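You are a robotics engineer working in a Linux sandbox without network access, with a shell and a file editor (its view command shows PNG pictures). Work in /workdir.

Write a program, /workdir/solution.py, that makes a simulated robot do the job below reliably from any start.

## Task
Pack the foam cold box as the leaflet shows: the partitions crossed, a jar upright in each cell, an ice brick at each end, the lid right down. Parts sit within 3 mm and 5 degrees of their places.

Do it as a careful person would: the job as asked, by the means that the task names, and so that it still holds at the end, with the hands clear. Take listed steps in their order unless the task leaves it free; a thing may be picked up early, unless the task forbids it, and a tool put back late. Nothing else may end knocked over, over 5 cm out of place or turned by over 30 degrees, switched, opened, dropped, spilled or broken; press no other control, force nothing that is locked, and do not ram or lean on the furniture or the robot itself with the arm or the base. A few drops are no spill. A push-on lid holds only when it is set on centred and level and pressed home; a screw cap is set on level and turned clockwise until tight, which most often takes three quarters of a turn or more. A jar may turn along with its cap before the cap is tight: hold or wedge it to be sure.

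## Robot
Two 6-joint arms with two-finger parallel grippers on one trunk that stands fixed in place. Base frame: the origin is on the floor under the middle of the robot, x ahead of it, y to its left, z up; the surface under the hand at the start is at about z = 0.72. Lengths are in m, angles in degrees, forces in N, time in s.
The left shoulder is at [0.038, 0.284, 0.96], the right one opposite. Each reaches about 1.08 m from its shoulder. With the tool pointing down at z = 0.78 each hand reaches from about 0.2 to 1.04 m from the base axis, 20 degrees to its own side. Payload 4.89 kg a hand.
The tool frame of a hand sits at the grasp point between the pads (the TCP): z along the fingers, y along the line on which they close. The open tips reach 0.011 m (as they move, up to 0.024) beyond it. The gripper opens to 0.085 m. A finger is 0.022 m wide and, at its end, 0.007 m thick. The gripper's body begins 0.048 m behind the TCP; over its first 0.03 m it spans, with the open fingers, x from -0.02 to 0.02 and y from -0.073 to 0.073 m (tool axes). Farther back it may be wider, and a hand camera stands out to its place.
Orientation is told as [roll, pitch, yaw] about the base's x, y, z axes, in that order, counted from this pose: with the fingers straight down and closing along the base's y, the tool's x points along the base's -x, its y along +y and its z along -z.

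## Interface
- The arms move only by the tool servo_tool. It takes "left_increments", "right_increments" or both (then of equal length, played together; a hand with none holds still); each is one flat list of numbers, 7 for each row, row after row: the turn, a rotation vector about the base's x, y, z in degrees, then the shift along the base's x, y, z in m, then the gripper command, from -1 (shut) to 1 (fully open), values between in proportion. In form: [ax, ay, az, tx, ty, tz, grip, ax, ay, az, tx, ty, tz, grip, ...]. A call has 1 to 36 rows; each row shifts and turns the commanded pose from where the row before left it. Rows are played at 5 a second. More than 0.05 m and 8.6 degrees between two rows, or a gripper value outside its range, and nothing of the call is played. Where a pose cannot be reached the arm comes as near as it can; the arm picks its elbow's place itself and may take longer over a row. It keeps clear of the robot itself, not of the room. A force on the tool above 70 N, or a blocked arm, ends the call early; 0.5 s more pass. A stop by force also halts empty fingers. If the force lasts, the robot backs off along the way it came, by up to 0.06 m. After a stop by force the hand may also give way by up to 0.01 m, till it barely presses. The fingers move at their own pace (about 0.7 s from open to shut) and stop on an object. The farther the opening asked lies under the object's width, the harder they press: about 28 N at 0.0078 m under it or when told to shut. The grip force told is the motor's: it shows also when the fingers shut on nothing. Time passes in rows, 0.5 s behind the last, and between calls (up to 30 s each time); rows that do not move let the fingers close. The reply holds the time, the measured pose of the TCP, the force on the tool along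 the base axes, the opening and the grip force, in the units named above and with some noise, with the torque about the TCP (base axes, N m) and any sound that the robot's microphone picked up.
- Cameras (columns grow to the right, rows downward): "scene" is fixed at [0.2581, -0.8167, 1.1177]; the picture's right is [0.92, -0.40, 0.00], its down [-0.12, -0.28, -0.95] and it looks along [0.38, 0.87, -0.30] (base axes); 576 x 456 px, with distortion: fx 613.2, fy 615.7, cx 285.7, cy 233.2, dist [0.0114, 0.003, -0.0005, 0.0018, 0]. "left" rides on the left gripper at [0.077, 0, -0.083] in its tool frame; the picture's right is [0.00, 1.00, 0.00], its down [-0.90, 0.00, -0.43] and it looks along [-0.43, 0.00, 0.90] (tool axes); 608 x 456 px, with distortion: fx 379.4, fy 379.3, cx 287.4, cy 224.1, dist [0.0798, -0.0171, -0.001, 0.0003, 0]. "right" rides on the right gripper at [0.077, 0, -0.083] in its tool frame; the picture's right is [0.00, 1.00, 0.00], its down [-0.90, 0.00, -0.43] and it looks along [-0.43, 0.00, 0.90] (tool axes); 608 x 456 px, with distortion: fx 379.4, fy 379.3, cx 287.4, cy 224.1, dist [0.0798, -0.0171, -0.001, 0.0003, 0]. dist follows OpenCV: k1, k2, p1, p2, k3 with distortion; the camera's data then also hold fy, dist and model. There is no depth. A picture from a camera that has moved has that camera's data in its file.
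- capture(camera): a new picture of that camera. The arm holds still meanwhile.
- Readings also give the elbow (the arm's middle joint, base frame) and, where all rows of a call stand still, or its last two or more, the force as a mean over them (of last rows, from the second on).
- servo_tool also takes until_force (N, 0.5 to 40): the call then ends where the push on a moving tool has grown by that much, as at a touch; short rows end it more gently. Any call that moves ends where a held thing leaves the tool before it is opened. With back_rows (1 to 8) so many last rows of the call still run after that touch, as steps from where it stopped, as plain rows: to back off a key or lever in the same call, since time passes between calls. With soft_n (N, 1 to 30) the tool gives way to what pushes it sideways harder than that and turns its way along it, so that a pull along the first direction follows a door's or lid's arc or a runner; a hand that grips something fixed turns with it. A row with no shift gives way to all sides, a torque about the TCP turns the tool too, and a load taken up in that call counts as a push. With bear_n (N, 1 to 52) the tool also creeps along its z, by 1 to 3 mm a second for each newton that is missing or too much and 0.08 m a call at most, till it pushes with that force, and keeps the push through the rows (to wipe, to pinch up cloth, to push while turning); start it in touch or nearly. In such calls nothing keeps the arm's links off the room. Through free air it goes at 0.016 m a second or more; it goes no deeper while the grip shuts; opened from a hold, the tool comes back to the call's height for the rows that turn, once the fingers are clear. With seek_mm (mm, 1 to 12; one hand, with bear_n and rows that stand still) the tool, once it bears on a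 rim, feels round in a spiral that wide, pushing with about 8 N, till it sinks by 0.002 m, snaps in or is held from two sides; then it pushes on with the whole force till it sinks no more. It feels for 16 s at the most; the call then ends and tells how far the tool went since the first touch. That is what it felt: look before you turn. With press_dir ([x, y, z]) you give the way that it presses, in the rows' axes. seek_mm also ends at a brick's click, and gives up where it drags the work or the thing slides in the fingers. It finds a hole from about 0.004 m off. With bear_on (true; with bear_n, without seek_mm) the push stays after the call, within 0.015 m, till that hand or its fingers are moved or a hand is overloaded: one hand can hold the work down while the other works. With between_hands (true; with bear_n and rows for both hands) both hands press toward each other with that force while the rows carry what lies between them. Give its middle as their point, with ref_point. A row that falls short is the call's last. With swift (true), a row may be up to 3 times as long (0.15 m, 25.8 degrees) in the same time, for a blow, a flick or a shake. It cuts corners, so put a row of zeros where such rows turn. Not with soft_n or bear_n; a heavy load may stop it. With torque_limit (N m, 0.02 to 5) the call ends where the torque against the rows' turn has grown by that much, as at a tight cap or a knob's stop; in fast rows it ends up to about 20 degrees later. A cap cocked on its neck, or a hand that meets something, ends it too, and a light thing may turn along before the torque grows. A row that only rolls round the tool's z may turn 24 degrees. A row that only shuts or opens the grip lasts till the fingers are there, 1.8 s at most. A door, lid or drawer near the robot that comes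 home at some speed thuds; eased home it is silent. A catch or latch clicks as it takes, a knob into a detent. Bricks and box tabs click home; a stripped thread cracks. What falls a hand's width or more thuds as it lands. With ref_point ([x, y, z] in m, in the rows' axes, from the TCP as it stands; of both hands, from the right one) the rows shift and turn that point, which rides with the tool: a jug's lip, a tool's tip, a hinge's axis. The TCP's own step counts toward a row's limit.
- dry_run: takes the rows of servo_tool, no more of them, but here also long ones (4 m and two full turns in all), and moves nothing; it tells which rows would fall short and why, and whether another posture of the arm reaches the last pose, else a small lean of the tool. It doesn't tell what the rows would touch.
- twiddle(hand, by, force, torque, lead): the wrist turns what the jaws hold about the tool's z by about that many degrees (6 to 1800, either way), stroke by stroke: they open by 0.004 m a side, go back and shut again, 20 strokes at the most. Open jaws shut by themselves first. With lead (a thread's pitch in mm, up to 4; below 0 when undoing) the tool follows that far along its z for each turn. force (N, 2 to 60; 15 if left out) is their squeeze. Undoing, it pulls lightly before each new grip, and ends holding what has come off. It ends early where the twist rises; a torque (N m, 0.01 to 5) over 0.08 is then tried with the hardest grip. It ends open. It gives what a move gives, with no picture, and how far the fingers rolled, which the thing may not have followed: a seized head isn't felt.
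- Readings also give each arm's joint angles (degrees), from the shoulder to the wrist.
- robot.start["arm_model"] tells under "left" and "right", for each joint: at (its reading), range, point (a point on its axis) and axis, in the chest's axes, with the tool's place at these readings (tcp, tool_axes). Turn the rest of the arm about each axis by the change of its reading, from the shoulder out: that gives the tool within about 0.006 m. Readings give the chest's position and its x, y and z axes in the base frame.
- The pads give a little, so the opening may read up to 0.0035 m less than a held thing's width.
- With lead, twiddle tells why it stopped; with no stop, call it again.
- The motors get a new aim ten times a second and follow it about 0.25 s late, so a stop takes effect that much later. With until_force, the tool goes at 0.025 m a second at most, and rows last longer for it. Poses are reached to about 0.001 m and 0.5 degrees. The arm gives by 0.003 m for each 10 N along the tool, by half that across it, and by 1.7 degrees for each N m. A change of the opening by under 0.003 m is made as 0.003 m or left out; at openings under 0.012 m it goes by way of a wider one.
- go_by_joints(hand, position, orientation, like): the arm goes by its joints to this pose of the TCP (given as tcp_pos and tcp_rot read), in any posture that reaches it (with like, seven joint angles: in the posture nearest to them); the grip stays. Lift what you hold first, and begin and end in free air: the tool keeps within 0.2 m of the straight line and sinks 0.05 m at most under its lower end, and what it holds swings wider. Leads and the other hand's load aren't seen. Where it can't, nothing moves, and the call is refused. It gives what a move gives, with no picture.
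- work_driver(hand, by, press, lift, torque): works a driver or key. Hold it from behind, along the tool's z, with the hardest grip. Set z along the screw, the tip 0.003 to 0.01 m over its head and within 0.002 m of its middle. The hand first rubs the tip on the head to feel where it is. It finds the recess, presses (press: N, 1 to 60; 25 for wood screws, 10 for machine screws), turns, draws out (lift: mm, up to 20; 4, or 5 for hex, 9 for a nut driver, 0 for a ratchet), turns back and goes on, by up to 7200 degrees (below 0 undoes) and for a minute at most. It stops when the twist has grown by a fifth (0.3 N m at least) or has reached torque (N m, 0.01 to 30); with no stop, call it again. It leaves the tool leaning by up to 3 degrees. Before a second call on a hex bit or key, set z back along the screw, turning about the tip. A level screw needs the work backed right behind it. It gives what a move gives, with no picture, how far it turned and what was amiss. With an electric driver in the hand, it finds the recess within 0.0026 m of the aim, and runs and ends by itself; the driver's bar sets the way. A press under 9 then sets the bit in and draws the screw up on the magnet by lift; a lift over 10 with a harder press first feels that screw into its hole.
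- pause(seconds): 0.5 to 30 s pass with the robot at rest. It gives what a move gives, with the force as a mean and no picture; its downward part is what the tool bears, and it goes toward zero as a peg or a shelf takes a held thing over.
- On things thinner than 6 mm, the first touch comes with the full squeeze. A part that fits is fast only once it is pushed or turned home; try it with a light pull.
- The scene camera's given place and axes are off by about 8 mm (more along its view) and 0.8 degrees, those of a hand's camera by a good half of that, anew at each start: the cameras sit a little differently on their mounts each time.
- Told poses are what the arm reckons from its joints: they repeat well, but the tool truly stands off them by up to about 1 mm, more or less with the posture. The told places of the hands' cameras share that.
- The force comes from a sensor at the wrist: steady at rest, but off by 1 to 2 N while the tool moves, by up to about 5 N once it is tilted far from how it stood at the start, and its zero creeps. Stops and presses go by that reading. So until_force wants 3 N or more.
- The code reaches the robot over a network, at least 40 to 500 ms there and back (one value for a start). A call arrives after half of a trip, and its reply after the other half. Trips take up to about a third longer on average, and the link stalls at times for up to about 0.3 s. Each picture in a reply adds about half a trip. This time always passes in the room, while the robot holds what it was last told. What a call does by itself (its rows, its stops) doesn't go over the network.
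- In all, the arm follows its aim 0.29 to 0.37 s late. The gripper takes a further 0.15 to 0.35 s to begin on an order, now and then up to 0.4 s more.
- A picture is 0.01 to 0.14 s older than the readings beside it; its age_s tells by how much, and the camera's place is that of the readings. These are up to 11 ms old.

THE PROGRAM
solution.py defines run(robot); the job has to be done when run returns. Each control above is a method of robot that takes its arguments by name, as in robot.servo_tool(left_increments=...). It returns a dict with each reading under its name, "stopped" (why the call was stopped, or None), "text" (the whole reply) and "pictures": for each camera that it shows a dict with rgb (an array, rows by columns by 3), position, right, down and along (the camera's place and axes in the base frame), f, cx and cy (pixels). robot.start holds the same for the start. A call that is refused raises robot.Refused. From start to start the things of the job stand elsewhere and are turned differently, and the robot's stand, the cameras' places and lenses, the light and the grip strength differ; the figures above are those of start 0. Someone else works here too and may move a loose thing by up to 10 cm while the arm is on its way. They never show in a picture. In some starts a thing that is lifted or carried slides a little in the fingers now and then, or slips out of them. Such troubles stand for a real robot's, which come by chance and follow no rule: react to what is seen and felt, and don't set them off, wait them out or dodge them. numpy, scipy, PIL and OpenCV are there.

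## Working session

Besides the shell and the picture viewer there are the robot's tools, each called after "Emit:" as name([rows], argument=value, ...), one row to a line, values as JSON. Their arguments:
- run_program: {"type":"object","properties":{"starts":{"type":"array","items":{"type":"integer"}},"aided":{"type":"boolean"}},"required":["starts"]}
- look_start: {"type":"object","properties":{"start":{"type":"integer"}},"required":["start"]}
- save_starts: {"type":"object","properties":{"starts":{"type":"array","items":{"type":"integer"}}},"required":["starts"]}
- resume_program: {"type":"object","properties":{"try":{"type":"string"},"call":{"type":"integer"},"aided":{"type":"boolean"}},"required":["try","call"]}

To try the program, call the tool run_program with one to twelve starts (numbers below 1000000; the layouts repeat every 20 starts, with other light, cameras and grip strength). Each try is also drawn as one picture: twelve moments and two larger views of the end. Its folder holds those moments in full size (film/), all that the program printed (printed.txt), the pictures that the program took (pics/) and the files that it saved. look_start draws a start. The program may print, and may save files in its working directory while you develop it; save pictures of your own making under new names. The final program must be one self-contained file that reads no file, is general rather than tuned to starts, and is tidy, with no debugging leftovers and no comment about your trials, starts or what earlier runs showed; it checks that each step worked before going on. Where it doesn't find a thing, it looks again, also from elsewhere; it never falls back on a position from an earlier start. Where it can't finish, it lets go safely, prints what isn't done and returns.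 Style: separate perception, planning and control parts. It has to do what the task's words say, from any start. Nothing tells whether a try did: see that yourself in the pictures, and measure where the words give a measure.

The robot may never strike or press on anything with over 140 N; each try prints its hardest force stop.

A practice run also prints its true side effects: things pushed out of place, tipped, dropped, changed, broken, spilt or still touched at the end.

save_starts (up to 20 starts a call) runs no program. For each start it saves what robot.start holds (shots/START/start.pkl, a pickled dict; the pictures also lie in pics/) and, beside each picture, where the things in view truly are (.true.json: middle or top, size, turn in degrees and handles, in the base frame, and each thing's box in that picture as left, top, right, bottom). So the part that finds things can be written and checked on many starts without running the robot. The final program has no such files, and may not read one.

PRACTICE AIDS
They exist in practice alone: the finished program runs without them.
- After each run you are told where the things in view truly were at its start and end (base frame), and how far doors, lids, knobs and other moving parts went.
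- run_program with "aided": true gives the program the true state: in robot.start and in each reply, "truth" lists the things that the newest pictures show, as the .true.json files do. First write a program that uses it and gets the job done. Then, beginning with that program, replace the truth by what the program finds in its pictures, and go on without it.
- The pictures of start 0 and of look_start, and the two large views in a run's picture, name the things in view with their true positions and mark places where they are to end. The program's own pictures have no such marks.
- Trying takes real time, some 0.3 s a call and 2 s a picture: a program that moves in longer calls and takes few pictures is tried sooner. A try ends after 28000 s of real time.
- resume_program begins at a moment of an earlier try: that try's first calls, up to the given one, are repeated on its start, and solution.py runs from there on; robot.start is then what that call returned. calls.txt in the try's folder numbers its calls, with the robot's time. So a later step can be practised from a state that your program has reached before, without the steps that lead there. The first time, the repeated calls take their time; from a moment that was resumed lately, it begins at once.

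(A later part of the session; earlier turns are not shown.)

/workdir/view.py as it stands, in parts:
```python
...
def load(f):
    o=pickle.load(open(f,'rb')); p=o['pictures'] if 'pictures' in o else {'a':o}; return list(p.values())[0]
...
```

View /workdir/start0/pics/000_scene.png

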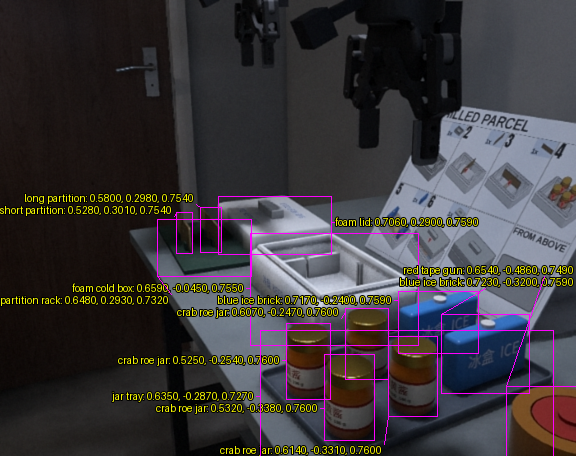

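```bash
cd /workdir && cat > collect.py <<'E'
import numpy as np, pickle
from scipy.spatial.transform import Rotation as Rot
DOWN=np.diag([-1.,1,-1])
LOG=[]; SHOTS=[]
def frame(p=(0,0,0),R=np.eye(3)):
    T=np.eye(4); T[:3,:3]=R; T[:3,3]=p; return T
def tool(p,yaw=0,lean=0): return frame(p,Rot.from_euler('yz',[-lean,yaw],degrees=True).as_matrix()@DOWN)
def viewpoint(pt,dist,yaw=0,lean=0,side=0):
    T=tool((0,0,0),yaw,lean); a=np.radians(15.5)
    T[:3,3]=np.array(pt)-T[:3,:3]@(np.array([0.077,side,-0.083])+dist*np.array([-np.sin(a),0,np.cos(a)])); return T
def wrap(a,c,per=180): return (a-c+per/2)%per-per/2+c
class Arm:
    T=None
    def __init__(s,robot,side):
        s.r=robot; s.side=side; s.o=robot.start; s.aim=s.pose(); s.w=0.085
    def pose(s): return frame(s.o[s.side+'_tcp_pos'],Rot.from_euler('xyz',s.o[s.side+'_tcp_rot'],degrees=True).as_matrix()@DOWN)
    def rows(s,goal,w,slow=False):
        d=goal[:3,3]-s.aim[:3,3]; rv=Rot.from_matrix(goal[:3,:3]@s.aim[:3,:3].T).as_rotvec(degrees=True)
        if slow: fr=np.linspace(0,1,int(max(1,np.ceil(np.linalg.norm(d)/0.005)))+1)
        else:
            n=int(max(1,np.ceil(1.5*np.linalg.norm(d)/0.04),np.ceil(1.5*np.linalg.norm(rv)/8.4))); t=np.linspace(0,1,n+1); fr=t*t*(3-2*t)
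        return [list(rv*f)+list(d*f)+[w/0.085*2-1] for f in np.diff(fr)]
    def go(s,goal=None,w=None,hold=0,tag='',**kw):
        goal=s.aim if goal is None else goal; s.w=s.w if w is None else w
        rows=s.rows(goal,s.w,'until_force' in kw)+[[0]*6+[s.w/0.085*2-1]]*hold
        for i in range(0,len(rows),36):
            o=s.r.servo_tool(**{s.side+'_increments':[float(v) for r in rows[i:i+36] for v in r]},**kw)
            if o['stopped']: break
        s.o=o; s.aim=s.pose() if o['stopped'] else goal.copy(); Arm.T=o['truth']
        LOG.append(dict(side=s.side,tag=tag,goal=goal.copy(),w=s.w,kw=kw,o=o))
        if o['stopped'] and 'left the tool' in o['stopped'] and not kw: 
            s.snap('slip'); s.go(goal,tag='again')
        return o
    def snap(s,name):
        o=s.r.capture(camera=s.side); Arm.T=o['truth']
        p=dict(o['pictures'][s.side]); p.pop('rgb')
        SHOTS.append(dict(name=name,side=s.side,pic=p,truth=o['truth'],tcp=s.pose(),w=s.o[s.side+'_gripper_width'],call=len(LOG)))
    def look(s,name,*a,**k):
        s.go(viewpoint(*a,**k),0.085,hold=1,tag=name); s.snap(name)
def run(robot):
    try: run2(robot)
    finally: pickle.dump(dict(log=LOG,shots=SHOTS),open('meta.pkl','wb'))
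def run2(robot):
    L=Arm(robot,'left'); R=Arm(robot,'right'); Arm.T=robot.start['truth']; seen={}
    def W(b,u,v,z):
        a=np.radians(b['yaw']); c=b['centre']; return np.array([c[0]+u*np.cos(a)-v*np.sin(a),c[1]+u*np.sin(a)+v*np.cos(a),z])
    def every(name):
        l=[t for t in Arm.T if t['name']==name]
        if l: seen[name]=l
        return seen[name]
    def get(name,near=None):
        l=every(name); t=l[0] if near is None else min(l,key=lambda t:np.linalg.norm(np.array(t['centre'])-near))
        return dict(t,yaw=wrap(t['yaw'],90))
    B='foam cold box'
    def calib(A):
        for i,(dist,yaw,lean,side) in enumerate([(.28,0,0,0),(.23,70,0,0),(.23,0,25,0.05),(.23,-70,0,0),(.19,0,0,-0.05)]):
            b=get(B); A.look('cal%d'%i,W(b,0,0,.79),dist,b['yaw']-90+yaw,lean,side)
    R.go(tool([0.45,-0.42,1.05]))
    L.look('sweep',(0.70,0.0,0.78),0.42)
    calib(L)
    L.look('sweep',(0.62,0.33,0.78),0.42); L.look('sweep',(0.80,0.33,0.78),0.40)
    for name,off in (('short partition',0),('long partition',-0.02)):
        p=get(name); L.look('card_side',W(p,0,0,.76),0.22,p['yaw']-90,12)
        p=get(name); L.go(tool(W(p,0,0,0.88),p['yaw']),0.085,hold=1); L.snap('card_top')
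        p=get(name); L.go(tool(W(p,off,0,0.83),p['yaw']),0.018,hold=1); L.snap('card_low'); p=get(name)
        L.go(tool(W(p,off,0,0.778),p['yaw']),until_force=8,tag='down')
        L.go(w=0,hold=3,tag='shut')
        L.go(tool(W(p,off,0,0.87),p['yaw']),tag='lift')
        b=get(B); ty=b['yaw']-90*(off==0)
        L.go(tool(W(b,off,0,0.87),ty),hold=1,tag='carry'); L.snap('card_over')
        b=get(B); ty=b['yaw']-90*(off==0)
        L.go(tool(W(b,off,0,0.85),ty))
        L.go(tool(W(b,off,0,0.775),ty),until_force=6,tag='insert'); L.snap('card_in')
        L.go(w=0.02,hold=3,tag='open')
        L.go(tool(W(b,off,0,0.9),ty))
        L.look('card_done',W(b,0,0,.78),0.22,b['yaw']-45,0)
    L.go(tool([0.5,0.42,1.05]))
    R.look('sweep',(0.62,-0.27,0.78),0.42); R.look('sweep',(0.80,-0.27,0.78),0.40)
    jars=sorted(every('crab roe jar'),key=lambda t:t['centre'][0]); bricks=every('blue ice brick')
    calib(R)
    for j,(u,v) in zip(jars,[(1,-1),(-1,-1),(1,1),(-1,1)]):
        c=np.array(j['centre'])
        R.go(tool([c[0],c[1],0.9],0,12),0.07,hold=1); R.snap('jar_top'); c=np.array(get('crab roe jar',c)['centre'])
        R.go(tool([c[0],c[1],0.84],0,12),hold=1); R.snap('jar_low'); c=np.array(get('crab roe jar',c)['centre'])
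        R.go(tool([c[0]-.002,c[1],0.801],0,12),until_force=8,tag='down')
        R.go(w=0,hold=3,tag='shut')
        R.go(tool([c[0],c[1],0.90],0,12),tag='lift')
        b=get(B); R.go(tool(W(b,u*.035,v*.031+.002,0.90),b['yaw']-90,12),hold=1,tag='carry'); R.snap('jar_over')
        b=get(B); R.go(tool(W(b,u*.035,v*.031+.002,0.875),b['yaw']-90,12))
        R.go(tool(W(b,u*.035,v*.031+.002,0.80),b['yaw']-90,12),until_force=6,tag='insert'); R.snap('jar_in')
        R.go(w=0.058,hold=3,tag='open')
        R.go(tool(W(b,u*.035,v*.031,0.90),b['yaw']-90,12))
    R.look('jars_done',W(b,0,0,.80),0.22,b['yaw']-90,0)
    for j,u in zip(bricks,(1,-1)):
        c=np.array(j['centre']); j['yaw']=wrap(j['yaw'],90)
        R.go(tool([c[0],c[1],0.9],j['yaw']-90,12),0.05,hold=1); R.snap('brick_top'); j=get('blue ice brick',c); c=np.array(j['centre'])
        R.go(tool([c[0],c[1],0.84],j['yaw']-90,12),hold=1); R.snap('brick_low'); j=get('blue ice brick',c); c=np.array(j['centre'])
        R.go(tool([c[0]-.002,c[1],0.798],j['yaw']-90,12),until_force=8,tag='down')
        R.go(w=0,hold=3,tag='shut')
        R.go(tool([c[0],c[1],0.90],j['yaw']-90,12),tag='lift')
        b=get(B); R.go(tool(W(b,u*.0905,.002,0.90),b['yaw']-90,12),hold=1,tag='carry'); R.snap('brick_over')
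        b=get(B); R.go(tool(W(b,u*.0905,.002,0.875),b['yaw']-90,12))
        R.go(tool(W(b,u*.0905,.002,0.80),b['yaw']-90,12),until_force=6,tag='insert'); R.snap('brick_in')
        R.go(w=0.036,hold=3,tag='open')
        R.go(tool(W(b,u*.0905,0,0.90),b['yaw']-90,12))
    R.look('packed',W(b,0,0,.80),0.24,b['yaw']-90,0)
    R.go(tool([0.45,-0.42,1.05]))
    L.look('packed',W(b,0,0,.80),0.24,b['yaw']-90,0); L.look('packed2',W(b,0,0,.80),0.24,b['yaw'],0)
    L.look('sweep_lid',(0.78,0.33,0.78),0.40)
    p=get('foam lid'); p['yaw']=wrap(p['yaw'],60)
    L.look('lid_across',W(p,0,0,.77),0.28,wrap(p['yaw']-90,0),0)
    L.look('lid_along',W(p,0,0,.77),0.30,p['yaw'],0)
    p=get('foam lid'); p['yaw']=wrap(p['yaw'],60)
    L.go(tool(W(p,0,0,0.84),p['yaw']),0.045,hold=1); L.snap('lid_low'); p=get('foam lid'); p['yaw']=wrap(p['yaw'],60)
    L.go(tool(W(p,0,0,0.7955),p['yaw']),until_force=8,tag='down')
    L.go(w=0.024,hold=4,tag='shut')
    L.go(tool(W(p,0,0,0.89),p['yaw']),hold=1,tag='lift'); L.snap('lid_held')
    b=get(B); L.go(tool([b['centre'][0],p['centre'][1],0.89],p['yaw']),tag='carry')
    L.go(tool(W(b,0,0,0.89),b['yaw']),hold=1,tag='carry'); L.snap('lid_over'); b=get(B)
    L.go(tool(W(b,0,0,0.88),b['yaw']))
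    L.go(tool(W(b,0,0,0.83),b['yaw']),until_force=5,tag='insert')
    L.go(tool(W(b,0,0,0.83),b['yaw']),until_force=12,tag='press12'); L.snap('lid_in')
    L.go(tool(W(b,0,0,0.83),b['yaw']),until_force=25,tag='press25')
    L.go(w=0.045,hold=3,tag='open')
    L.go(tool(W(b,0,0,0.885),b['yaw']),tag='up'); L.go(w=0,hold=3)
    L.go(tool(W(b,0,0,0.85),b['yaw']),until_force=4,tag='touch')
    L.go(tool(W(b,0,0,0.84),b['yaw']),until_force=30,tag='press30')
    L.go(tool(W(b,0,0,0.875),b['yaw']),tag='up')
    L.go(tool(W(b,0,0,0.85),b['yaw']),until_force=4,tag='touch2')
    L.go(tool(W(b,0,0,0.95),b['yaw']),tag='up')
    L.look('closed',W(b,0,0,.82),0.28,b['yaw']-90,0); L.look('closed2',W(b,0,0,.80),0.28,b['yaw']-45,30)
    o=robot.dry_run(left_increments=[0,0,0,0.05,0,0,1,0,0,0,0.5,0,0,1]); print(o)
    o=robot.dry_run(left_increments=[0,0,0,0.0,0.02,0,1]); print(o)
E
cp collect.py solution.py
```

```text
(no output)
```

Emit:
run_program(starts=[23,25], aided=true)

```text
start 23: the program ran to its end; ended at 333 s after 197 calls; force stops 0; side effects: none; picture: runs/006_start23/film.png
truly, at the start (base frame, m): foam cold box middle [0.75, 0.06, 0.755], turned -90.0 degrees; short partition middle [0.627, 0.384, 0.754], turned -91.0 degrees; long partition middle [0.679, 0.383, 0.754], turned -91.0 degrees; crab roe jar middle [0.702, -0.145, 0.76], turned -94.0 degrees; crab roe jar middle [0.696, -0.228, 0.76], turned -94.0 degrees; crab roe jar middle [0.62, -0.139, 0.76], turned -94.0 degrees; crab roe jar middle [0.614, -0.223, 0.76], turned -94.0 degrees; blue ice brick middle [0.811, -0.154, 0.759], turned -94.0 degrees; blue ice brick middle [0.806, -0.234, 0.759], turned -94.0 degrees; foam lid middle [0.841, 0.386, 0.759], turned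 164.0 degrees; partition rack middle [0.747, 0.382, 0.732], turned -91.0 degrees; jar tray middle [0.724, -0.188, 0.727], turned -94.0 degrees; red tape gun middle [0.753, -0.386, 0.749], turned 2.0 degrees; new waybill label middle [0.695, -0.515, 0.795], turned -90.0 degrees; label feeder middle [0.721, -0.515, 0.757], turned -90.0 degrees
truly, at the end (base frame, m): foam cold box middle [0.75, 0.06, 0.755], turned -90.0 degrees; short partition middle [0.75, 0.06, 0.759], turned -180.0 degrees; long partition middle [0.75, 0.06, 0.759], turned -90.0 degrees; crab roe jar middle [0.719, 0.025, 0.77], turned -94.0 degrees; crab roe jar middle [0.72, 0.094, 0.77], turned -94.0 degrees; crab roe jar middle [0.782, 0.025, 0.77], turned -94.0 degrees; crab roe jar middle [0.781, 0.095, 0.77], turned -94.0 degrees; blue ice brick middle [0.75, 0.149, 0.769], turned -90.0 degrees; blue ice brick middle [0.75, -0.03, 0.769], turned -90.0 degrees; foam lid middle [0.841, 0.386, 0.759], turned 164.0 degrees; jar tray middle [0.724, -0.188, 0.727], turned -94.0 degrees; cold box leaflet middle [1.008, -0.038, 0.853], turned -92.0 degrees; new waybill label middle [0.695, -0.515, 0.795], turned -90.0 degrees; label feeder middle [0.721, -0.515, 0.757], turned -90.0 degrees; red tape gun middle [0.753, -0.386, 0.749], turned 2.0 degrees
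2, 0.795]}, {'name': 'red tape gun', 'centre': [0.753, -0.386, 0.749], 'size': [0.307, 0.125, 0.058], 'yaw': 2.0, 'tilt': 0, 'foot_top_z': [0.72, 0.778], 'handles': [[0.661, -0.407, 0.749]]}], 'pictures': {}}
{'stopped': None, 'text': 'every row is in reach', 'every row is in reach': '', 'truth': [{'name': 'foam cold box', 'centre': [0.75, 0.06, 0.755], 'size': [0.25, 0.16, 0.07], 'yaw': -90.0, 'tilt': 0, 'foot_top_z': [0.72, 0.79]}, {'name': 'short partition', 'centre': [0.75, 0.06, 0.759], 'size': [0.118, 0.003, 0.05], 'yaw': -180.0, 'tilt': 0, 'foot_top_z': [0.734, 0.784]}, {'name': 'long partition', 'centre': [0.75, 0.06, 0.759], 'size': [0.15, 0.003, 0.05], 'yaw': -90.0, 'tilt': 0, 'foot_top_z': [0.734, 0.784]}, {'name': 'crab roe jar', 'centre': [0.719, 0.025, 0.77], 'size': [0.05, 0.05, 0.072], 'yaw': -94.0, 'tilt': 0, 'foot_top_z': [0.734, 0.806]}, {'name': 'crab roe jar', 'centre': [0.72, 0.094, 0.77], 'size': [0.05, 0.05, 0.072], 'yaw': -94.0, 'tilt': 0, 'foot_top_z': [0.734, 0.806]}, {'name': 'crab roe jar', 'centre': [0.782, 0.025, 0.77], 'size': [0.05, 0.05, 0.072], 'yaw': -94.0, 'tilt': 0, 'foot_top_z': [0.734, 0.806]}, {'name': 'crab roe jar', 'centre': [0.781, 0.095, 0.77], 'size': [0.05, 0.05, 0.072], 'yaw': -94.0, 'tilt': 0, 'foot_top_z': [0.734, 0.806]}, {'name': 'blue ice brick', 'centre': [0.75, 0.149, 0.769], 'size': [0.026, 0.112, 0.071], 'yaw': -90.0, 'tilt': 0, 'foot_top_z': [0.734, 0.805]}, {'name': 'blue ice brick', 'centre': [0.75, -0.03, 0.769], 'size': [0.026, 0.112, 0.071], 'yaw': -90.0, 'tilt': 0, 'foot_top_z': [0.734, 0.805]}, {'name': 'foam lid', 'centre': [0.841, 0.386, 0.759], 'size': [0.25, 0.16, 0.06], 'yaw': 164.0, 'tilt': 0, 'foot_top_z': [0.729, 0.789]}, {'name': 'jar tray', 'centre': [0.724, -0.188, 0.727], 'size': [0.18, 0.3, 0.014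], 'yaw': -94.0, 'tilt': 0, 'foot_top_z': [0.72, 0.734]}, {'name': 'cold box leaflet', 'centre': [1.008, -0.038, 0.853], 'size': [0.42, 0.193, 0.265], 'yaw': -92.0, 'tilt': 0, 'foot_top_z': [0.72, 0.985]}, {'name': 'new waybill label', 'centre': [0.695, -0.515, 0.795], 'size': [0.076, 0.114, 0.0], 'yaw': -90.0, 'tilt': 0, 'foot_top_z': [0.794, 0.796]}, {'name': 'label feeder', 'centre': [0.721, -0.515, 0.757], 'size': [0.12, 0.118, 0.075], 'yaw': -90.0, 'tilt': 0, 'foot_top_z': [0.72, 0.795]}, {'name': 'red tape gun', 'centre': [0.753, -0.386, 0.749], 'size': [0.307, 0.125, 0.058], 'yaw': 2.0, 'tilt': 0, 'foot_top_z': [0.72, 0.778], 'handles': [[0.661, -0.407, 0.749]]}], 'pictures': {}}

start 25: the program ran to its end; ended at 317 s after 197 calls; force stops 0; side effects: none; picture: runs/006_start25/film.png
truly, at the start (base frame, m): foam cold box middle [0.74, 0.01, 0.755], turned -122.0 degrees; short partition middle [0.639, 0.331, 0.754], turned -87.0 degrees; long partition middle [0.691, 0.334, 0.754], turned -87.0 degrees; crab roe jar middle [0.697, -0.214, 0.76], turned -87.0 degrees; crab roe jar middle [0.701, -0.298, 0.76], turned -87.0 degrees; crab roe jar middle [0.616, -0.218, 0.76], turned -87.0 degrees; crab roe jar middle [0.62, -0.302, 0.76], turned -87.0 degrees; blue ice brick middle [0.807, -0.211, 0.759], turned -87.0 degrees; blue ice brick middle [0.811, -0.291, 0.759], turned -87.0 degrees; foam lid middle [0.8, 0.375, 0.759], turned -95.0 degrees; new waybill label middle [0.695, -0.565, 0.795], turned -90.0 degrees; label feeder middle [0.721, -0.565, 0.757], turned -90.0 degrees; red tape gun middle [0.754, -0.436, 0.749], turned 2.0 degrees; jar tray middle [0.724, -0.255, 0.727], turned -87.0 degrees; partition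 rack middle [0.759, 0.337, 0.732], turned -87.0 degrees
truly, at the end (base frame, m): foam cold box middle [0.742, 0.01, 0.755], turned -123.0 degrees; crab roe jar middle [0.701, -0.293, 0.76], turned -88.0 degrees; foam lid middle [0.742, 0.011, 0.812], turned -123.0 degrees; jar tray middle [0.724, -0.255, 0.727], turned -87.0 degrees; new waybill label middle [0.695, -0.565, 0.795], turned -90.0 degrees; label feeder middle [0.721, -0.565, 0.757], turned -90.0 degrees; partition rack middle [0.759, 0.337, 0.732], turned -87.0 degrees; red tape gun middle [0.754, -0.436, 0.749], turned 2.0 degrees
 {'name': 'red tape gun', 'centre': [0.754, -0.436, 0.749], 'size': [0.307, 0.125, 0.058], 'yaw': 2.0, 'tilt': 0, 'foot_top_z': [0.72, 0.778], 'handles': [[0.661, -0.457, 0.749]]}], 'pictures': {}}
{'stopped': None, 'text': 'every row is in reach', 'every row is in reach': '', 'truth': [{'name': 'foam cold box', 'centre': [0.742, 0.01, 0.755], 'size': [0.25, 0.16, 0.07], 'yaw': -123.0, 'tilt': 0, 'foot_top_z': [0.72, 0.79]}, {'name': 'short partition', 'centre': [0.742, 0.01, 0.759], 'size': [0.118, 0.003, 0.05], 'yaw': 147.0, 'tilt': 0, 'foot_top_z': [0.734, 0.784]}, {'name': 'long partition', 'centre': [0.742, 0.01, 0.759], 'size': [0.15, 0.003, 0.05], 'yaw': -123.0, 'tilt': 0, 'foot_top_z': [0.734, 0.784]}, {'name': 'crab roe jar', 'centre': [0.736, 0.057, 0.77], 'size': [0.05, 0.05, 0.072], 'yaw': -118.0, 'tilt': 0, 'foot_top_z': [0.734, 0.806]}, {'name': 'crab roe jar', 'centre': [0.701, -0.293, 0.76], 'size': [0.05, 0.05, 0.072], 'yaw': -88.0, 'tilt': 0, 'foot_top_z': [0.724, 0.796]}, {'name': 'crab roe jar', 'centre': [0.786, 0.023, 0.77], 'size': [0.05, 0.05, 0.072], 'yaw': -119.0, 'tilt': 0, 'foot_top_z': [0.734, 0.806]}, {'name': 'crab roe jar', 'centre': [0.747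, -0.037, 0.77], 'size': [0.05, 0.05, 0.072], 'yaw': -116.0, 'tilt': 0, 'foot_top_z': [0.734, 0.806]}, {'name': 'blue ice brick', 'centre': [0.792, 0.085, 0.769], 'size': [0.026, 0.112, 0.071], 'yaw': -123.0, 'tilt': 0, 'foot_top_z': [0.734, 0.805]}, {'name': 'blue ice brick', 'centre': [0.693, -0.066, 0.769], 'size': [0.026, 0.112, 0.071], 'yaw': -123.0, 'tilt': 0, 'foot_top_z': [0.734, 0.805]}, {'name': 'foam lid', 'centre': [0.742, 0.011, 0.812], 'size': [0.25, 0.16, 0.06], 'yaw': -123.0, 'tilt': 0, 'foot_top_z': [0.782, 0.842]}, {'name': 'jar tray', 'centre': [0.724, -0.255, 0.727], 'size': [0.18, 0.3, 0.014], 'yaw': -87.0, 'tilt': 0, 'foot_top_z': [0.72, 0.734]}, {'name': 'new waybill label', 'centre': [0.695, -0.565, 0.795], 'size': [0.076, 0.114, 0.0], 'yaw': -90.0, 'tilt': 0, 'foot_top_z': [0.794, 0.796]}, {'name': 'label feeder', 'centre': [0.721, -0.565, 0.757], 'size': [0.12, 0.118, 0.075], 'yaw': -90.0, 'tilt': 0, 'foot_top_z': [0.72, 0.795]}, {'name': 'partition rack', 'centre': [0.759, 0.337, 0.732], 'size': [0.28, 0.3, 0.025], 'yaw': -87.0, 'tilt': 0, 'foot_top_z': [0.72, 0.745]}, {'name': 'red tape gun', 'centre': [0.754, -0.436, 0.749], 'size': [0.307, 0.125, 0.058], 'yaw': 2.0, 'tilt': 0, 'foot_top_z': [0.72, 0.778], 'handles': [[0.661, -0.457, 0.749]]}], 'pictures': {}}
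```

```bash
cd /workdir && cat > showlog.py <<'E'
import pickle,sys,numpy as np
def show(run,a=0,b=999,only=None):
    m=pickle.load(open(run+'/meta.pkl','rb')); prev={}
    for i,l in enumerate(m['log']):
        o=l['o']; s=l['side']
        cur={(t['name'][:9],tuple(t['centre']),t.get('yaw'),t.get('tilt')) for t in o['truth'] if t['name'].split()[-1] in('box','partition','jar','brick','lid')}
        ch=[c for c in cur if c not in prev]; 
        for c in cur: prev[c]=1
        if a<=i<b and (only is None or l['tag'] in only):
            print(i,s[0],l['tag'],'z%.4f'%l['goal'][2,3],o[s+'_tcp_pos'],'F',o[s+'_ft_force'],'w',o[s+'_gripper_width'],o[s+'_gripper_force'],(o['stopped'] or '')[15:62],ch)
if __name__=='__main__': show(sys.argv[1],int(sys.argv[2]),int(sys.argv[3]))
E
python3 showlog.py runs/006_start23 107 128; python3 showlog.py runs/006_start25 54 65;  python3 showlog.py runs/006_start25 111 128; cut -c1-600 runs/006_start23/printed.txt
```

```text
107 l lid_across z0.9568 [0.8404, 0.3883, 0.9569] F [-0.5, 0.0, 0.9] w 0.0852 0.0  []
108 l lid_along z0.9761 [0.837, 0.3875, 0.9764] F [-0.2, -0.3, 0.4] w 0.0852 0.1  []
109 l  z0.8400 [0.8395, 0.3864, 0.8399] F [-0.4, 0.1, 0.8] w 0.0452 0.0  []
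110 l down z0.7955 [0.8397, 0.3866, 0.7962] F [-0.3, 0.2, 1.0] w 0.0452 0.2  []
111 l shut z0.7955 [0.8397, 0.3866, 0.7964] F [-0.2, 0.2, 0.9] w 0.0272 0.9 5 (left hand): the held thing left the tool; th []
112 l again z0.7955 [0.8406, 0.3859, 0.7963] F [-1.3, -0.6, 3.0] w 0.0216 14.0  [('foam lid', (0.842, 0.386, 0.759), 164.0, 0)]
113 l lift z0.8900 [0.8407, 0.3859, 0.8904] F [-0.4, -0.3, 0.5] w 0.0236 0.0  []
114 l carry z0.8900 [0.7497, 0.3859, 0.8903] F [0.1, -0.1, 0.8] w 0.0236 0.0  []
115 l carry z0.8900 [0.7503, 0.0595, 0.8903] F [-0.1, 0.1, 0.7] w 0.0236 0.1  []
116 l  z0.8800 [0.7502, 0.0599, 0.8801] F [-0.7, -0.5, 0.9] w 0.0236 0.0  []
117 l insert z0.8300 [0.7501, 0.0602, 0.8308] F [-0.2, 0.0, 1.0] w 0.0236 0.0  []
118 l press12 z0.8300 [0.75, 0.0602, 0.8308] F [-0.3, -0.2, 0.8] w 0.0236 0.1  []
119 l press25 z0.8300 [0.75, 0.0602, 0.8308] F [-0.7, -0.2, 0.7] w 0.0236 0.0  []
120 l open z0.8300 [0.75, 0.0602, 0.8308] F [-0.4, 0.0, 0.9] w 0.0456 0.1  []
121 l up z0.8850 [0.7499, 0.0601, 0.8862] F [0.0, -0.1, 0.3] w 0.0456 0.0  []
122 l  z0.8850 [0.7499, 0.0601, 0.8859] F [0.3, -0.2, 0.3] w 0.0 15.9  []
123 l touch z0.8500 [0.75, 0.0602, 0.8507] F [-0.5, 0.0, 0.8] w 0.0 17.0  []
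124 l press30 z0.8400 [0.7501, 0.0601, 0.8405] F [-0.2, -0.2, 0.9] w 0.0 16.4  []
125 l up z0.8750 [0.7503, 0.0602, 0.8754] F [-0.1, -0.4, 0.7] w 0.0 16.7  []
126 l touch2 z0.8500 [0.7502, 0.0601, 0.8503] F [-0.2, 0.0, 0.7] w 0.0 16.9  []
127 l up z0.9500 [0.7503, 0.0602, 0.9504] F [-0.2, 0.0, 0.7] w 0.0 16.4  []
54 r shut z0.8010 [0.6181, -0.3022, 0.8012] F [-0.1, 0.2, 0.4] w 0.0469 45.6  []
55 r lift z0.9000 [0.6195, -0.3028, 0.9003] F [0.5, -0.1, -2.2] w 0.0469 44.5  [('crab roe ', (0.621, -0.303, 0.859), -87.0, 0)]
56 r carry z0.9000 [0.7469, -0.037, 0.8993] F [-0.7, 0.0, -2.3] w 0.0465 44.6  [('crab roe ', (0.747, -0.038, 0.858), -115.0, 2)]
57 r  z0.8750 [0.7465, -0.0376, 0.8752] F [-0.6, 0.3, -1.6] w 0.0465 43.9  [('crab roe ', (0.747, -0.039, 0.834), -115.0, 2)]
58 r insert z0.8000 [0.7467, -0.0371, 0.8122] F [-0.2, 0.2, 0.0] w 0.0465 44.4 15 (right hand): the force on the tool changed  [('crab roe ', (0.747, -0.038, 0.771), -115.0, 2)]
59 r open z0.8122 [0.7466, -0.0371, 0.8123] F [-0.5, 0.6, 1.4] w 0.0577 0.1  [('crab roe ', (0.747, -0.039, 0.77), -115.0, 0)]
60 r  z0.9000 [0.7487, -0.0381, 0.9004] F [0.1, 0.1, -0.5] w 0.0577 0.1  []
61 r  z0.9000 [0.6966, -0.2141, 0.9006] F [-0.1, 0.8, 0.9] w 0.0707 0.0  []
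62 r  z0.8400 [0.6969, -0.2139, 0.8402] F [0.1, 0.4, 1.1] w 0.0707 0.0  []
63 r down z0.8010 [0.6944, -0.2141, 0.8011] F [0.7, 0.3, 1.0] w 0.0707 0.1  []
64 r shut z0.8010 [0.6944, -0.2141, 0.8013] F [0.7, 0.1, 1.2] w 0.0469 44.8  []
111 l down z0.7955 [0.8, 0.375, 0.7956] F [0.0, -0.2, 0.0] w 0.0451 0.0  []
112 l shut z0.7955 [0.7999, 0.3749, 0.7956] F [0.2, -0.4, 0.2] w 0.0245 1.3  []
113 l lift z0.8900 [0.7994, 0.3747, 0.8902] F [0.2, -0.1, -1.2] w 0.0245 1.1  [('foam lid', (0.8, 0.374, 0.853), -95.0, 0)]
114 l carry z0.8900 [0.742, 0.3745, 0.89] F [0.6, -0.3, -0.8] w 0.0245 0.9  [('foam lid', (0.742, 0.374, 0.853), -95.0, 0)]
115 l carry z0.8900 [0.7424, 0.0099, 0.8903] F [0.3, 0.3, -0.8] w 0.0245 1.2  [('foam lid', (0.742, 0.009, 0.853), -123.0, 0)]
116 l  z0.8800 [0.7423, 0.01, 0.8804] F [0.1, -0.2, -0.6] w 0.0245 0.8  [('foam lid', (0.742, 0.01, 0.844), -123.0, 0)]
117 l insert z0.8300 [0.7434, 0.0094, 0.8539] F [0.6, -0.5, -0.1] w 0.0248 3.1 8 (left hand): the held thing left the tool; th [('foam lid', (0.743, 0.009, 0.818), -123.0, 1), ('blue ice ', (0.793, 0.085, 0.769), -123.0, 0), ('crab roe ', (0.747, -0.037, 0.77), -115.0, 0)]
118 l press12 z0.8300 [0.7436, 0.0096, 0.8529] F [0.1, -0.6, -0.7] w 0.0255 5.7 3 (left hand): the force on the tool changed by [('blue ice ', (0.693, -0.066, 0.769), -123.0, 0), ('foam lid', (0.743, 0.01, 0.817), -123.0, 2), ('short par', (0.742, 0.01, 0.759), 147.0, 0), ('crab roe ', (0.747, -0.037, 0.77), -116.0, 0)]
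119 l press25 z0.8300 [0.7419, 0.0105, 0.843] F [-1.5, 0.9, 6.0] w 0.0259 6.6 5 (left hand): the force on the tool changed by [('long part', (0.741, 0.01, 0.759), -123.0, 0), ('foam lid', (0.742, 0.01, 0.807), -123.0, 0)]
120 l open z0.8430 [0.7419, 0.0103, 0.8444] F [0.7, -0.8, 2.8] w 0.0455 0.0  [('foam lid', (0.742, 0.01, 0.811), -123.0, 0)]
121 l up z0.8850 [0.7423, 0.0091, 0.8829] F [0.3, -0.3, -0.6] w 0.0455 0.2  [('foam lid', (0.742, 0.01, 0.812), -123.0, 0)]
122 l  z0.8850 [0.7424, 0.0089, 0.883] F [0.3, -0.4, -0.5] w 0.0 35.1  []
123 l touch z0.8500 [0.7427, 0.0089, 0.8651] F [0.1, -0.4, -0.1] w 0.0 35.5 6 (left hand): the force on the tool changed by []
124 l press30 z0.8400 [0.7424, 0.0095, 0.8536] F [-3.9, 0.3, 25.2] w 0.0 34.9  [('foam lid', (0.742, 0.011, 0.807), -123.0, 0)]
125 l up z0.8750 [0.7421, 0.0105, 0.875] F [-0.3, -0.3, -0.4] w 0.0 35.1  [('foam lid', (0.742, 0.011, 0.811), -123.0, 0)]
126 l touch2 z0.8500 [0.742, 0.0106, 0.8647] F [0.6, -0.3, 0.3] w 0.0 35.0 4 (left hand): the force on the tool changed by [('foam lid', (0.742, 0.011, 0.812), -123.0, 0)]
127 l up z0.9500 [0.742, 0.01, 0.9504] F [0.3, -0.2, -0.7] w 0.0 35.2  []
{'stopped': None, 'text': 'left hand would fall short: row 2 (row 2: joint 3 at its end (1 is at the shoulder); short by 0.344 m and 0.0 degrees; no clear posture reaches the last pose from here)', 'left hand would fall short': 'row 2 (row 2: joint 3 at its end (1 is at the shoulder); short by 0.344 m and 0.0 degrees; no clear posture reaches the last pose from here)', 'truth': [{'name': 'foam cold box', 'centre': [0.75, 0.06, 0.755], 'size': [0.25, 0.16, 0.07], 'yaw': -90.0, 'tilt': 0, 'foot_top_z': [0.72, 0.79]}, {'name': 'short partition', 'centre': [0.75, 0.06, 0.759], 'size': [0.118, 0.00
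{'stopped': None, 'text': 'every row is in reach', 'every row is in reach': '', 'truth': [{'name': 'foam cold box', 'centre': [0.75, 0.06, 0.755], 'size': [0.25, 0.16, 0.07], 'yaw': -90.0, 'tilt': 0, 'foot_top_z': [0.72, 0.79]}, {'name': 'short partition', 'centre': [0.75, 0.06, 0.759], 'size': [0.118, 0.003, 0.05], 'yaw': -180.0, 'tilt': 0, 'foot_top_z': [0.734, 0.784]}, {'name': 'long partition', 'centre': [0.75, 0.06, 0.759], 'size': [0.15, 0.003, 0.05], 'yaw': -90.0, 'tilt': 0, 'foot_top_z': [0.734, 0.784]}, {'name': 'crab roe jar', 'centre': [0.719, 0.025, 0.77], 'size': [0.05, 0.05, 0.07
```

```bash
cd /workdir && python3 showlog.py runs/006_start25 70 80; python3 - <<'E'
import pickle
m=pickle.load(open('/workdir/runs/006_start25/meta.pkl','rb'))
print([(i,s['name']) for i,s in enumerate(m['shots'])])
print(m['log'][117]['o']['text']); print(m['log'][118]['o']['text'])
for i in (72,73,74): print(m['log'][i]['o']['text'])
E
ls runs/006_start25/pics/*.png | wc -l
```

```text
70 r  z0.9000 [0.7326, 0.054, 0.8997] F [-0.3, 0.4, -0.8] w 0.0581 0.1  []
71 r  z0.9000 [0.7007, -0.2983, 0.9] F [-0.3, 0.5, 0.4] w 0.07 0.0  []
72 r  z0.8400 [0.7006, -0.298, 0.8397] F [0.2, 0.0, 0.9] w 0.07 0.1  []
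73 r down z0.8010 [0.6983, -0.2981, 0.8007] F [0.2, 0.3, 0.9] w 0.07 0.0  []
74 r shut z0.8010 [0.6984, -0.2981, 0.8008] F [0.1, 0.6, 1.0] w 0.0469 44.4  []
75 r lift z0.9000 [0.6999, -0.298, 0.8992] F [-0.2, 0.1, 0.3] w 0.0136 1.6 4 (right hand): the held thing left the tool; t [('crab roe ', (0.701, -0.293, 0.76), -88.0, 0)]
76 r again z0.9000 [0.7014, -0.2985, 0.9003] F [-0.4, 0.2, 0.0] w 0.0 35.9  []
77 r carry z0.9000 [0.6938, -0.0043, 0.8999] F [0.1, 0.0, 0.1] w 0.0 36.7  []
78 r  z0.8750 [0.6942, -0.0042, 0.8749] F [-0.4, 0.2, 1.0] w 0.0 36.4  []
79 r insert z0.8000 [0.6945, -0.0044, 0.7997] F [0.2, 0.3, 1.0] w 0.0 36.4  []
[(0, 'sweep'), (1, 'cal0'), (2, 'cal1'), (3, 'cal2'), (4, 'cal3'), (5, 'cal4'), (6, 'sweep'), (7, 'sweep'), (8, 'card_side'), (9, 'card_top'), (10, 'card_low'), (11, 'card_over'), (12, 'card_in'), (13, 'card_done'), (14, 'card_side'), (15, 'card_top'), (16, 'card_low'), (17, 'card_over'), (18, 'card_in'), (19, 'card_done'), (20, 'sweep'), (21, 'sweep'), (22, 'cal0'), (23, 'cal1'), (24, 'cal2'), (25, 'cal3'), (26, 'cal4'), (27, 'jar_top'), (28, 'jar_low'), (29, 'jar_over'), (30, 'jar_in'), (31, 'jar_top'), (32, 'jar_low'), (33, 'jar_over'), (34, 'jar_in'), (35, 'jar_top'), (36, 'jar_low'), (37, 'jar_over'), (38, 'jar_in'), (39, 'jar_top'), (40, 'jar_low'), (41, 'slip'), (42, 'jar_over'), (43, 'jar_in'), (44, 'jars_done'), (45, 'brick_top'), (46, 'brick_low'), (47, 'brick_over'), (48, 'brick_in'), (49, 'brick_top'), (50, 'brick_low'), (51, 'brick_over'), (52, 'brick_in'), (53, 'packed'), (54, 'packed'), (55, 'packed2'), (56, 'sweep_lid'), (57, 'lid_across'), (58, 'lid_along'), (59, 'lid_low'), (60, 'lid_held'), (61, 'lid_over'), (62, 'lid_in'), (63, 'closed'), (64, 'closed2')]
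t: 293.3
left_tcp_pos: [0.7434, 0.0094, 0.8539]
left_tcp_rot: [0.4, 0.0, 57.3]
left_ft_force: [0.6, -0.5, -0.1]
left_ft_torque: [-0.01, 0.07, 0.04]
left_gripper_width: 0.0248
left_gripper_force: 3.1
left_joint angles: [21.3, 49.2, 0.0, 61.9, 110.7, 90.1, 78.6]
left_elbow: [0.3569, 0.296, 1.2381]
right_tcp_pos: [0.4502, -0.4201, 1.0498]
right_tcp_rot: [0.1, -0.3, 0.0]
right_ft_force: [0.0, 0.3, 0.1]
right_ft_torque: [-0.05, 0.0, 0.01]
right_gripper_width: 0.0851
right_gripper_force: 0.1
right_joint angles: [-20.2, -16.3, 0.0, 117.6, 101.5, 89.8, -20.2]
right_elbow: [-0.0492, -0.3721, 1.368]
left joints allow a turn about the tool's z of: [250.0, -90.0]
chest position: [-0.0001, -0.0001, 0.96]
chest axes: [[1.0, 0.0, 0.0001], [0.0, 1.0, 0.0], [-0.0001, 0.0, 1.0]]
stopped in row 8 (left hand): the held thing left the tool; the commanded pose is now the measured one
t: 294.3
left_tcp_pos: [0.7436, 0.0096, 0.8529]
left_tcp_rot: [0.4, 0.0, 57.2]
left_ft_force: [0.1, -0.6, -0.7]
left_ft_torque: [0.07, 0.03, 0.01]
left_gripper_width: 0.0255
left_gripper_force: 5.7
left_joint angles: [21.3, 49.3, 0.0, 61.9, 110.8, 90.1, 78.6]
left_elbow: [0.357, 0.296, 1.237]
right_tcp_pos: [0.4503, -0.4201, 1.0498]
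right_tcp_rot: [0.1, -0.3, 0.0]
right_ft_force: [0.0, 0.2, 0.0]
right_ft_torque: [-0.03, -0.01, 0.01]
right_gripper_width: 0.0851
right_gripper_force: 0.1
right_joint angles: [-20.2, -16.3, 0.0, 117.6, 101.5, 89.8, -20.2]
right_elbow: [-0.0492, -0.3721, 1.368]
left joints allow a turn about the tool's z of: [250.0, -90.0]
chest position: [0.0, -0.0001, 0.96]
chest axes: [[1.0, 0.0, 0.0], [0.0, 1.0, 0.0], [0.0, 0.0, 1.0]]
stopped in row 3 (left hand): the force on the tool changed by as much as was asked; the commanded pose now lies on the row's line, as far along as the tool got
t: 187.5
left_tcp_pos: [0.4998, 0.4196, 1.0494]
left_tcp_rot: [0.4, 0.0, 0.2]
left_ft_force: [-0.1, -0.2, -0.8]
left_ft_torque: [0.02, -0.02, 0.02]
left_gripper_width: 0.0851
left_gripper_force: 0.2
left_joint angles: [-17.4, -8.5, 0.0, 111.6, 103.2, 90.4, -17.3]
left_elbow: [0.0019, 0.3951, 1.3802]
right_tcp_pos: [0.7006, -0.298, 0.8397]
right_tcp_rot: [-0.3, -11.8, 0.0]
right_ft_force: [0.2, 0.0, 0.9]
right_ft_torque: [0.01, 0.03, 0.0]
right_gripper_width: 0.07
right_gripper_force: 0.1
right_joint angles: [-1.0, 29.6, 0.0, 104.6, 146.1, 90.1, -1.0]
right_elbow: [0.27, -0.4168, 1.3299]
right joints allow a turn about the tool's z of: [170.0, -170.0]
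chest position: [0.0, -0.0001, 0.96]
chest axes: [[1.0, 0.0, 0.0], [0.0, 1.0, 0.0], [0.0, 0.0, 1.0]]
t: 190.0
left_tcp_pos: [0.4999, 0.4196, 1.0494]
left_tcp_rot: [0.4, 0.0, 0.2]
left_ft_force: [0.0, -0.1, -0.5]
left_ft_torque: [0.01, -0.01, 0.01]
left_gripper_width: 0.0851
left_gripper_force: 0.0
left_joint angles: [-17.4, -8.5, 0.0, 111.6, 103.2, 90.4, -17.3]
left_elbow: [0.0019, 0.3951, 1.3802]
right_tcp_pos: [0.6983, -0.2981, 0.8007]
right_tcp_rot: [-0.3, -11.8, 0.0]
right_ft_force: [0.2, 0.3, 0.9]
right_ft_torque: [-0.05, 0.07, -0.02]
right_gripper_width: 0.07
right_gripper_force: 0.0
right_joint angles: [-1.1, 33.4, 0.0, 106.1, 151.3, 90.1, -1.0]
right_elbow: [0.2941, -0.4169, 1.3151]
right joints allow a turn about the tool's z of: [170.0, -170.0]
chest position: [0.0, -0.0001, 0.96]
chest axes: [[1.0, 0.0, 0.0], [0.0, 1.0, 0.0], [0.0, 0.0, 1.0]]
t: 192.1
left_tcp_pos: [0.4999, 0.4196, 1.0494]
left_tcp_rot: [0.4, 0.0, 0.2]
left_ft_force: [0.3, -0.1, -0.5]
left_mean force: [0.19, -0.16, -0.55]
left_ft_torque: [-0.01, 0.03, 0.02]
left_gripper_width: 0.0851
left_gripper_force: 0.0
left_joint angles: [-17.4, -8.5, 0.0, 111.6, 103.2, 90.4, -17.3]
left_elbow: [0.0019, 0.3951, 1.3802]
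right_tcp_pos: [0.6984, -0.2981, 0.8008]
right_tcp_rot: [-0.3, -11.8, 0.0]
right_ft_force: [0.1, 0.6, 1.0]
right_mean force: [0.07, 0.28, 0.75]
right_ft_torque: [-0.14, 0.03, -0.02]
right_gripper_width: 0.0469
right_gripper_force: 44.4
right_joint angles: [-1.1, 33.3, 0.0, 106.1, 151.3, 90.1, -1.0]
right_elbow: [0.2941, -0.4169, 1.3151]
right joints allow a turn about the tool's z of: [170.0, -170.0]
chest position: [0.0, -0.0001, 0.96]
chest axes: [[1.0, 0.0, 0.0], [0.0, 1.0, 0.0], [0.0, 0.0, 1.0]]
68
```

```bash
cd /workdir && cat > data.py <<'E'
import pickle,glob,cv2,numpy as np
def shots(run):
    m=pickle.load(open(run+'/meta.pkl','rb')); fs=[f for f in sorted(glob.glob(run+'/pics/*.png')) if not f.split('/')[-1].startswith('000_')]
    assert len(fs)==len(m['shots']),(len(fs),len(m['shots']))
    for s,f in zip(m['shots'],fs): s['file']=f; s['run']=run
    return m['shots']
def pic(s): return dict(s['pic'],rgb=cv2.imread(s['file'])[:,:,::-1].copy())
def grid(out,ims,cols):
    h=max(i.shape[0] for i in ims); w=max(i.shape[1] for i in ims)
    ims=[cv2.copyMakeBorder(i,0,h-i.shape[0],0,w-i.shape[1],0) for i in ims]
    while len(ims)%cols: ims.append(ims[0]*0)
    cv2.imwrite(out,np.vstack([np.hstack(ims[i:i+cols]) for i in range(0,len(ims),cols)]))
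E
python3 - <<'E'
import sys; sys.path.insert(0,'/workdir')
from data import *
for r,out in (('runs/006_start23','tmp/a.png'),):
    S=shots('/workdir/'+r); ims=[]
    for i in (0,1,2,3,5,6,7,8,9,10,13,16,20,24,27,28,30,44,45,47,51,55,56,57):
        im=cv2.resize(cv2.imread(S[i]['file']),None,fx=.5,fy=.5,interpolation=cv2.INTER_AREA); cv2.putText(im,'%d %s'%(i,S[i]['name']),(3,12),0,.45,(0,255,255)); ims.append(im)
    grid('/workdir/'+out,ims,6)
ims=[]
for r in ('runs/006_start23','runs/006_start25'):
    S=shots('/workdir/'+r)
    for i,(x,y,w,h) in ((27,(200,80,180,150)),(28,(200,130,180,150)),(5,(110,20,180,150)),(9,(200,40,180,150))):
        ims.append(cv2.resize(cv2.imread(S[i]['file'])[y:y+h,x:x+w],None,fx=2.6,fy=2.6,interpolation=cv2.INTER_CUBIC))
grid('/workdir/tmp/b.png',ims,4)
E
```

```text
(no output)
```

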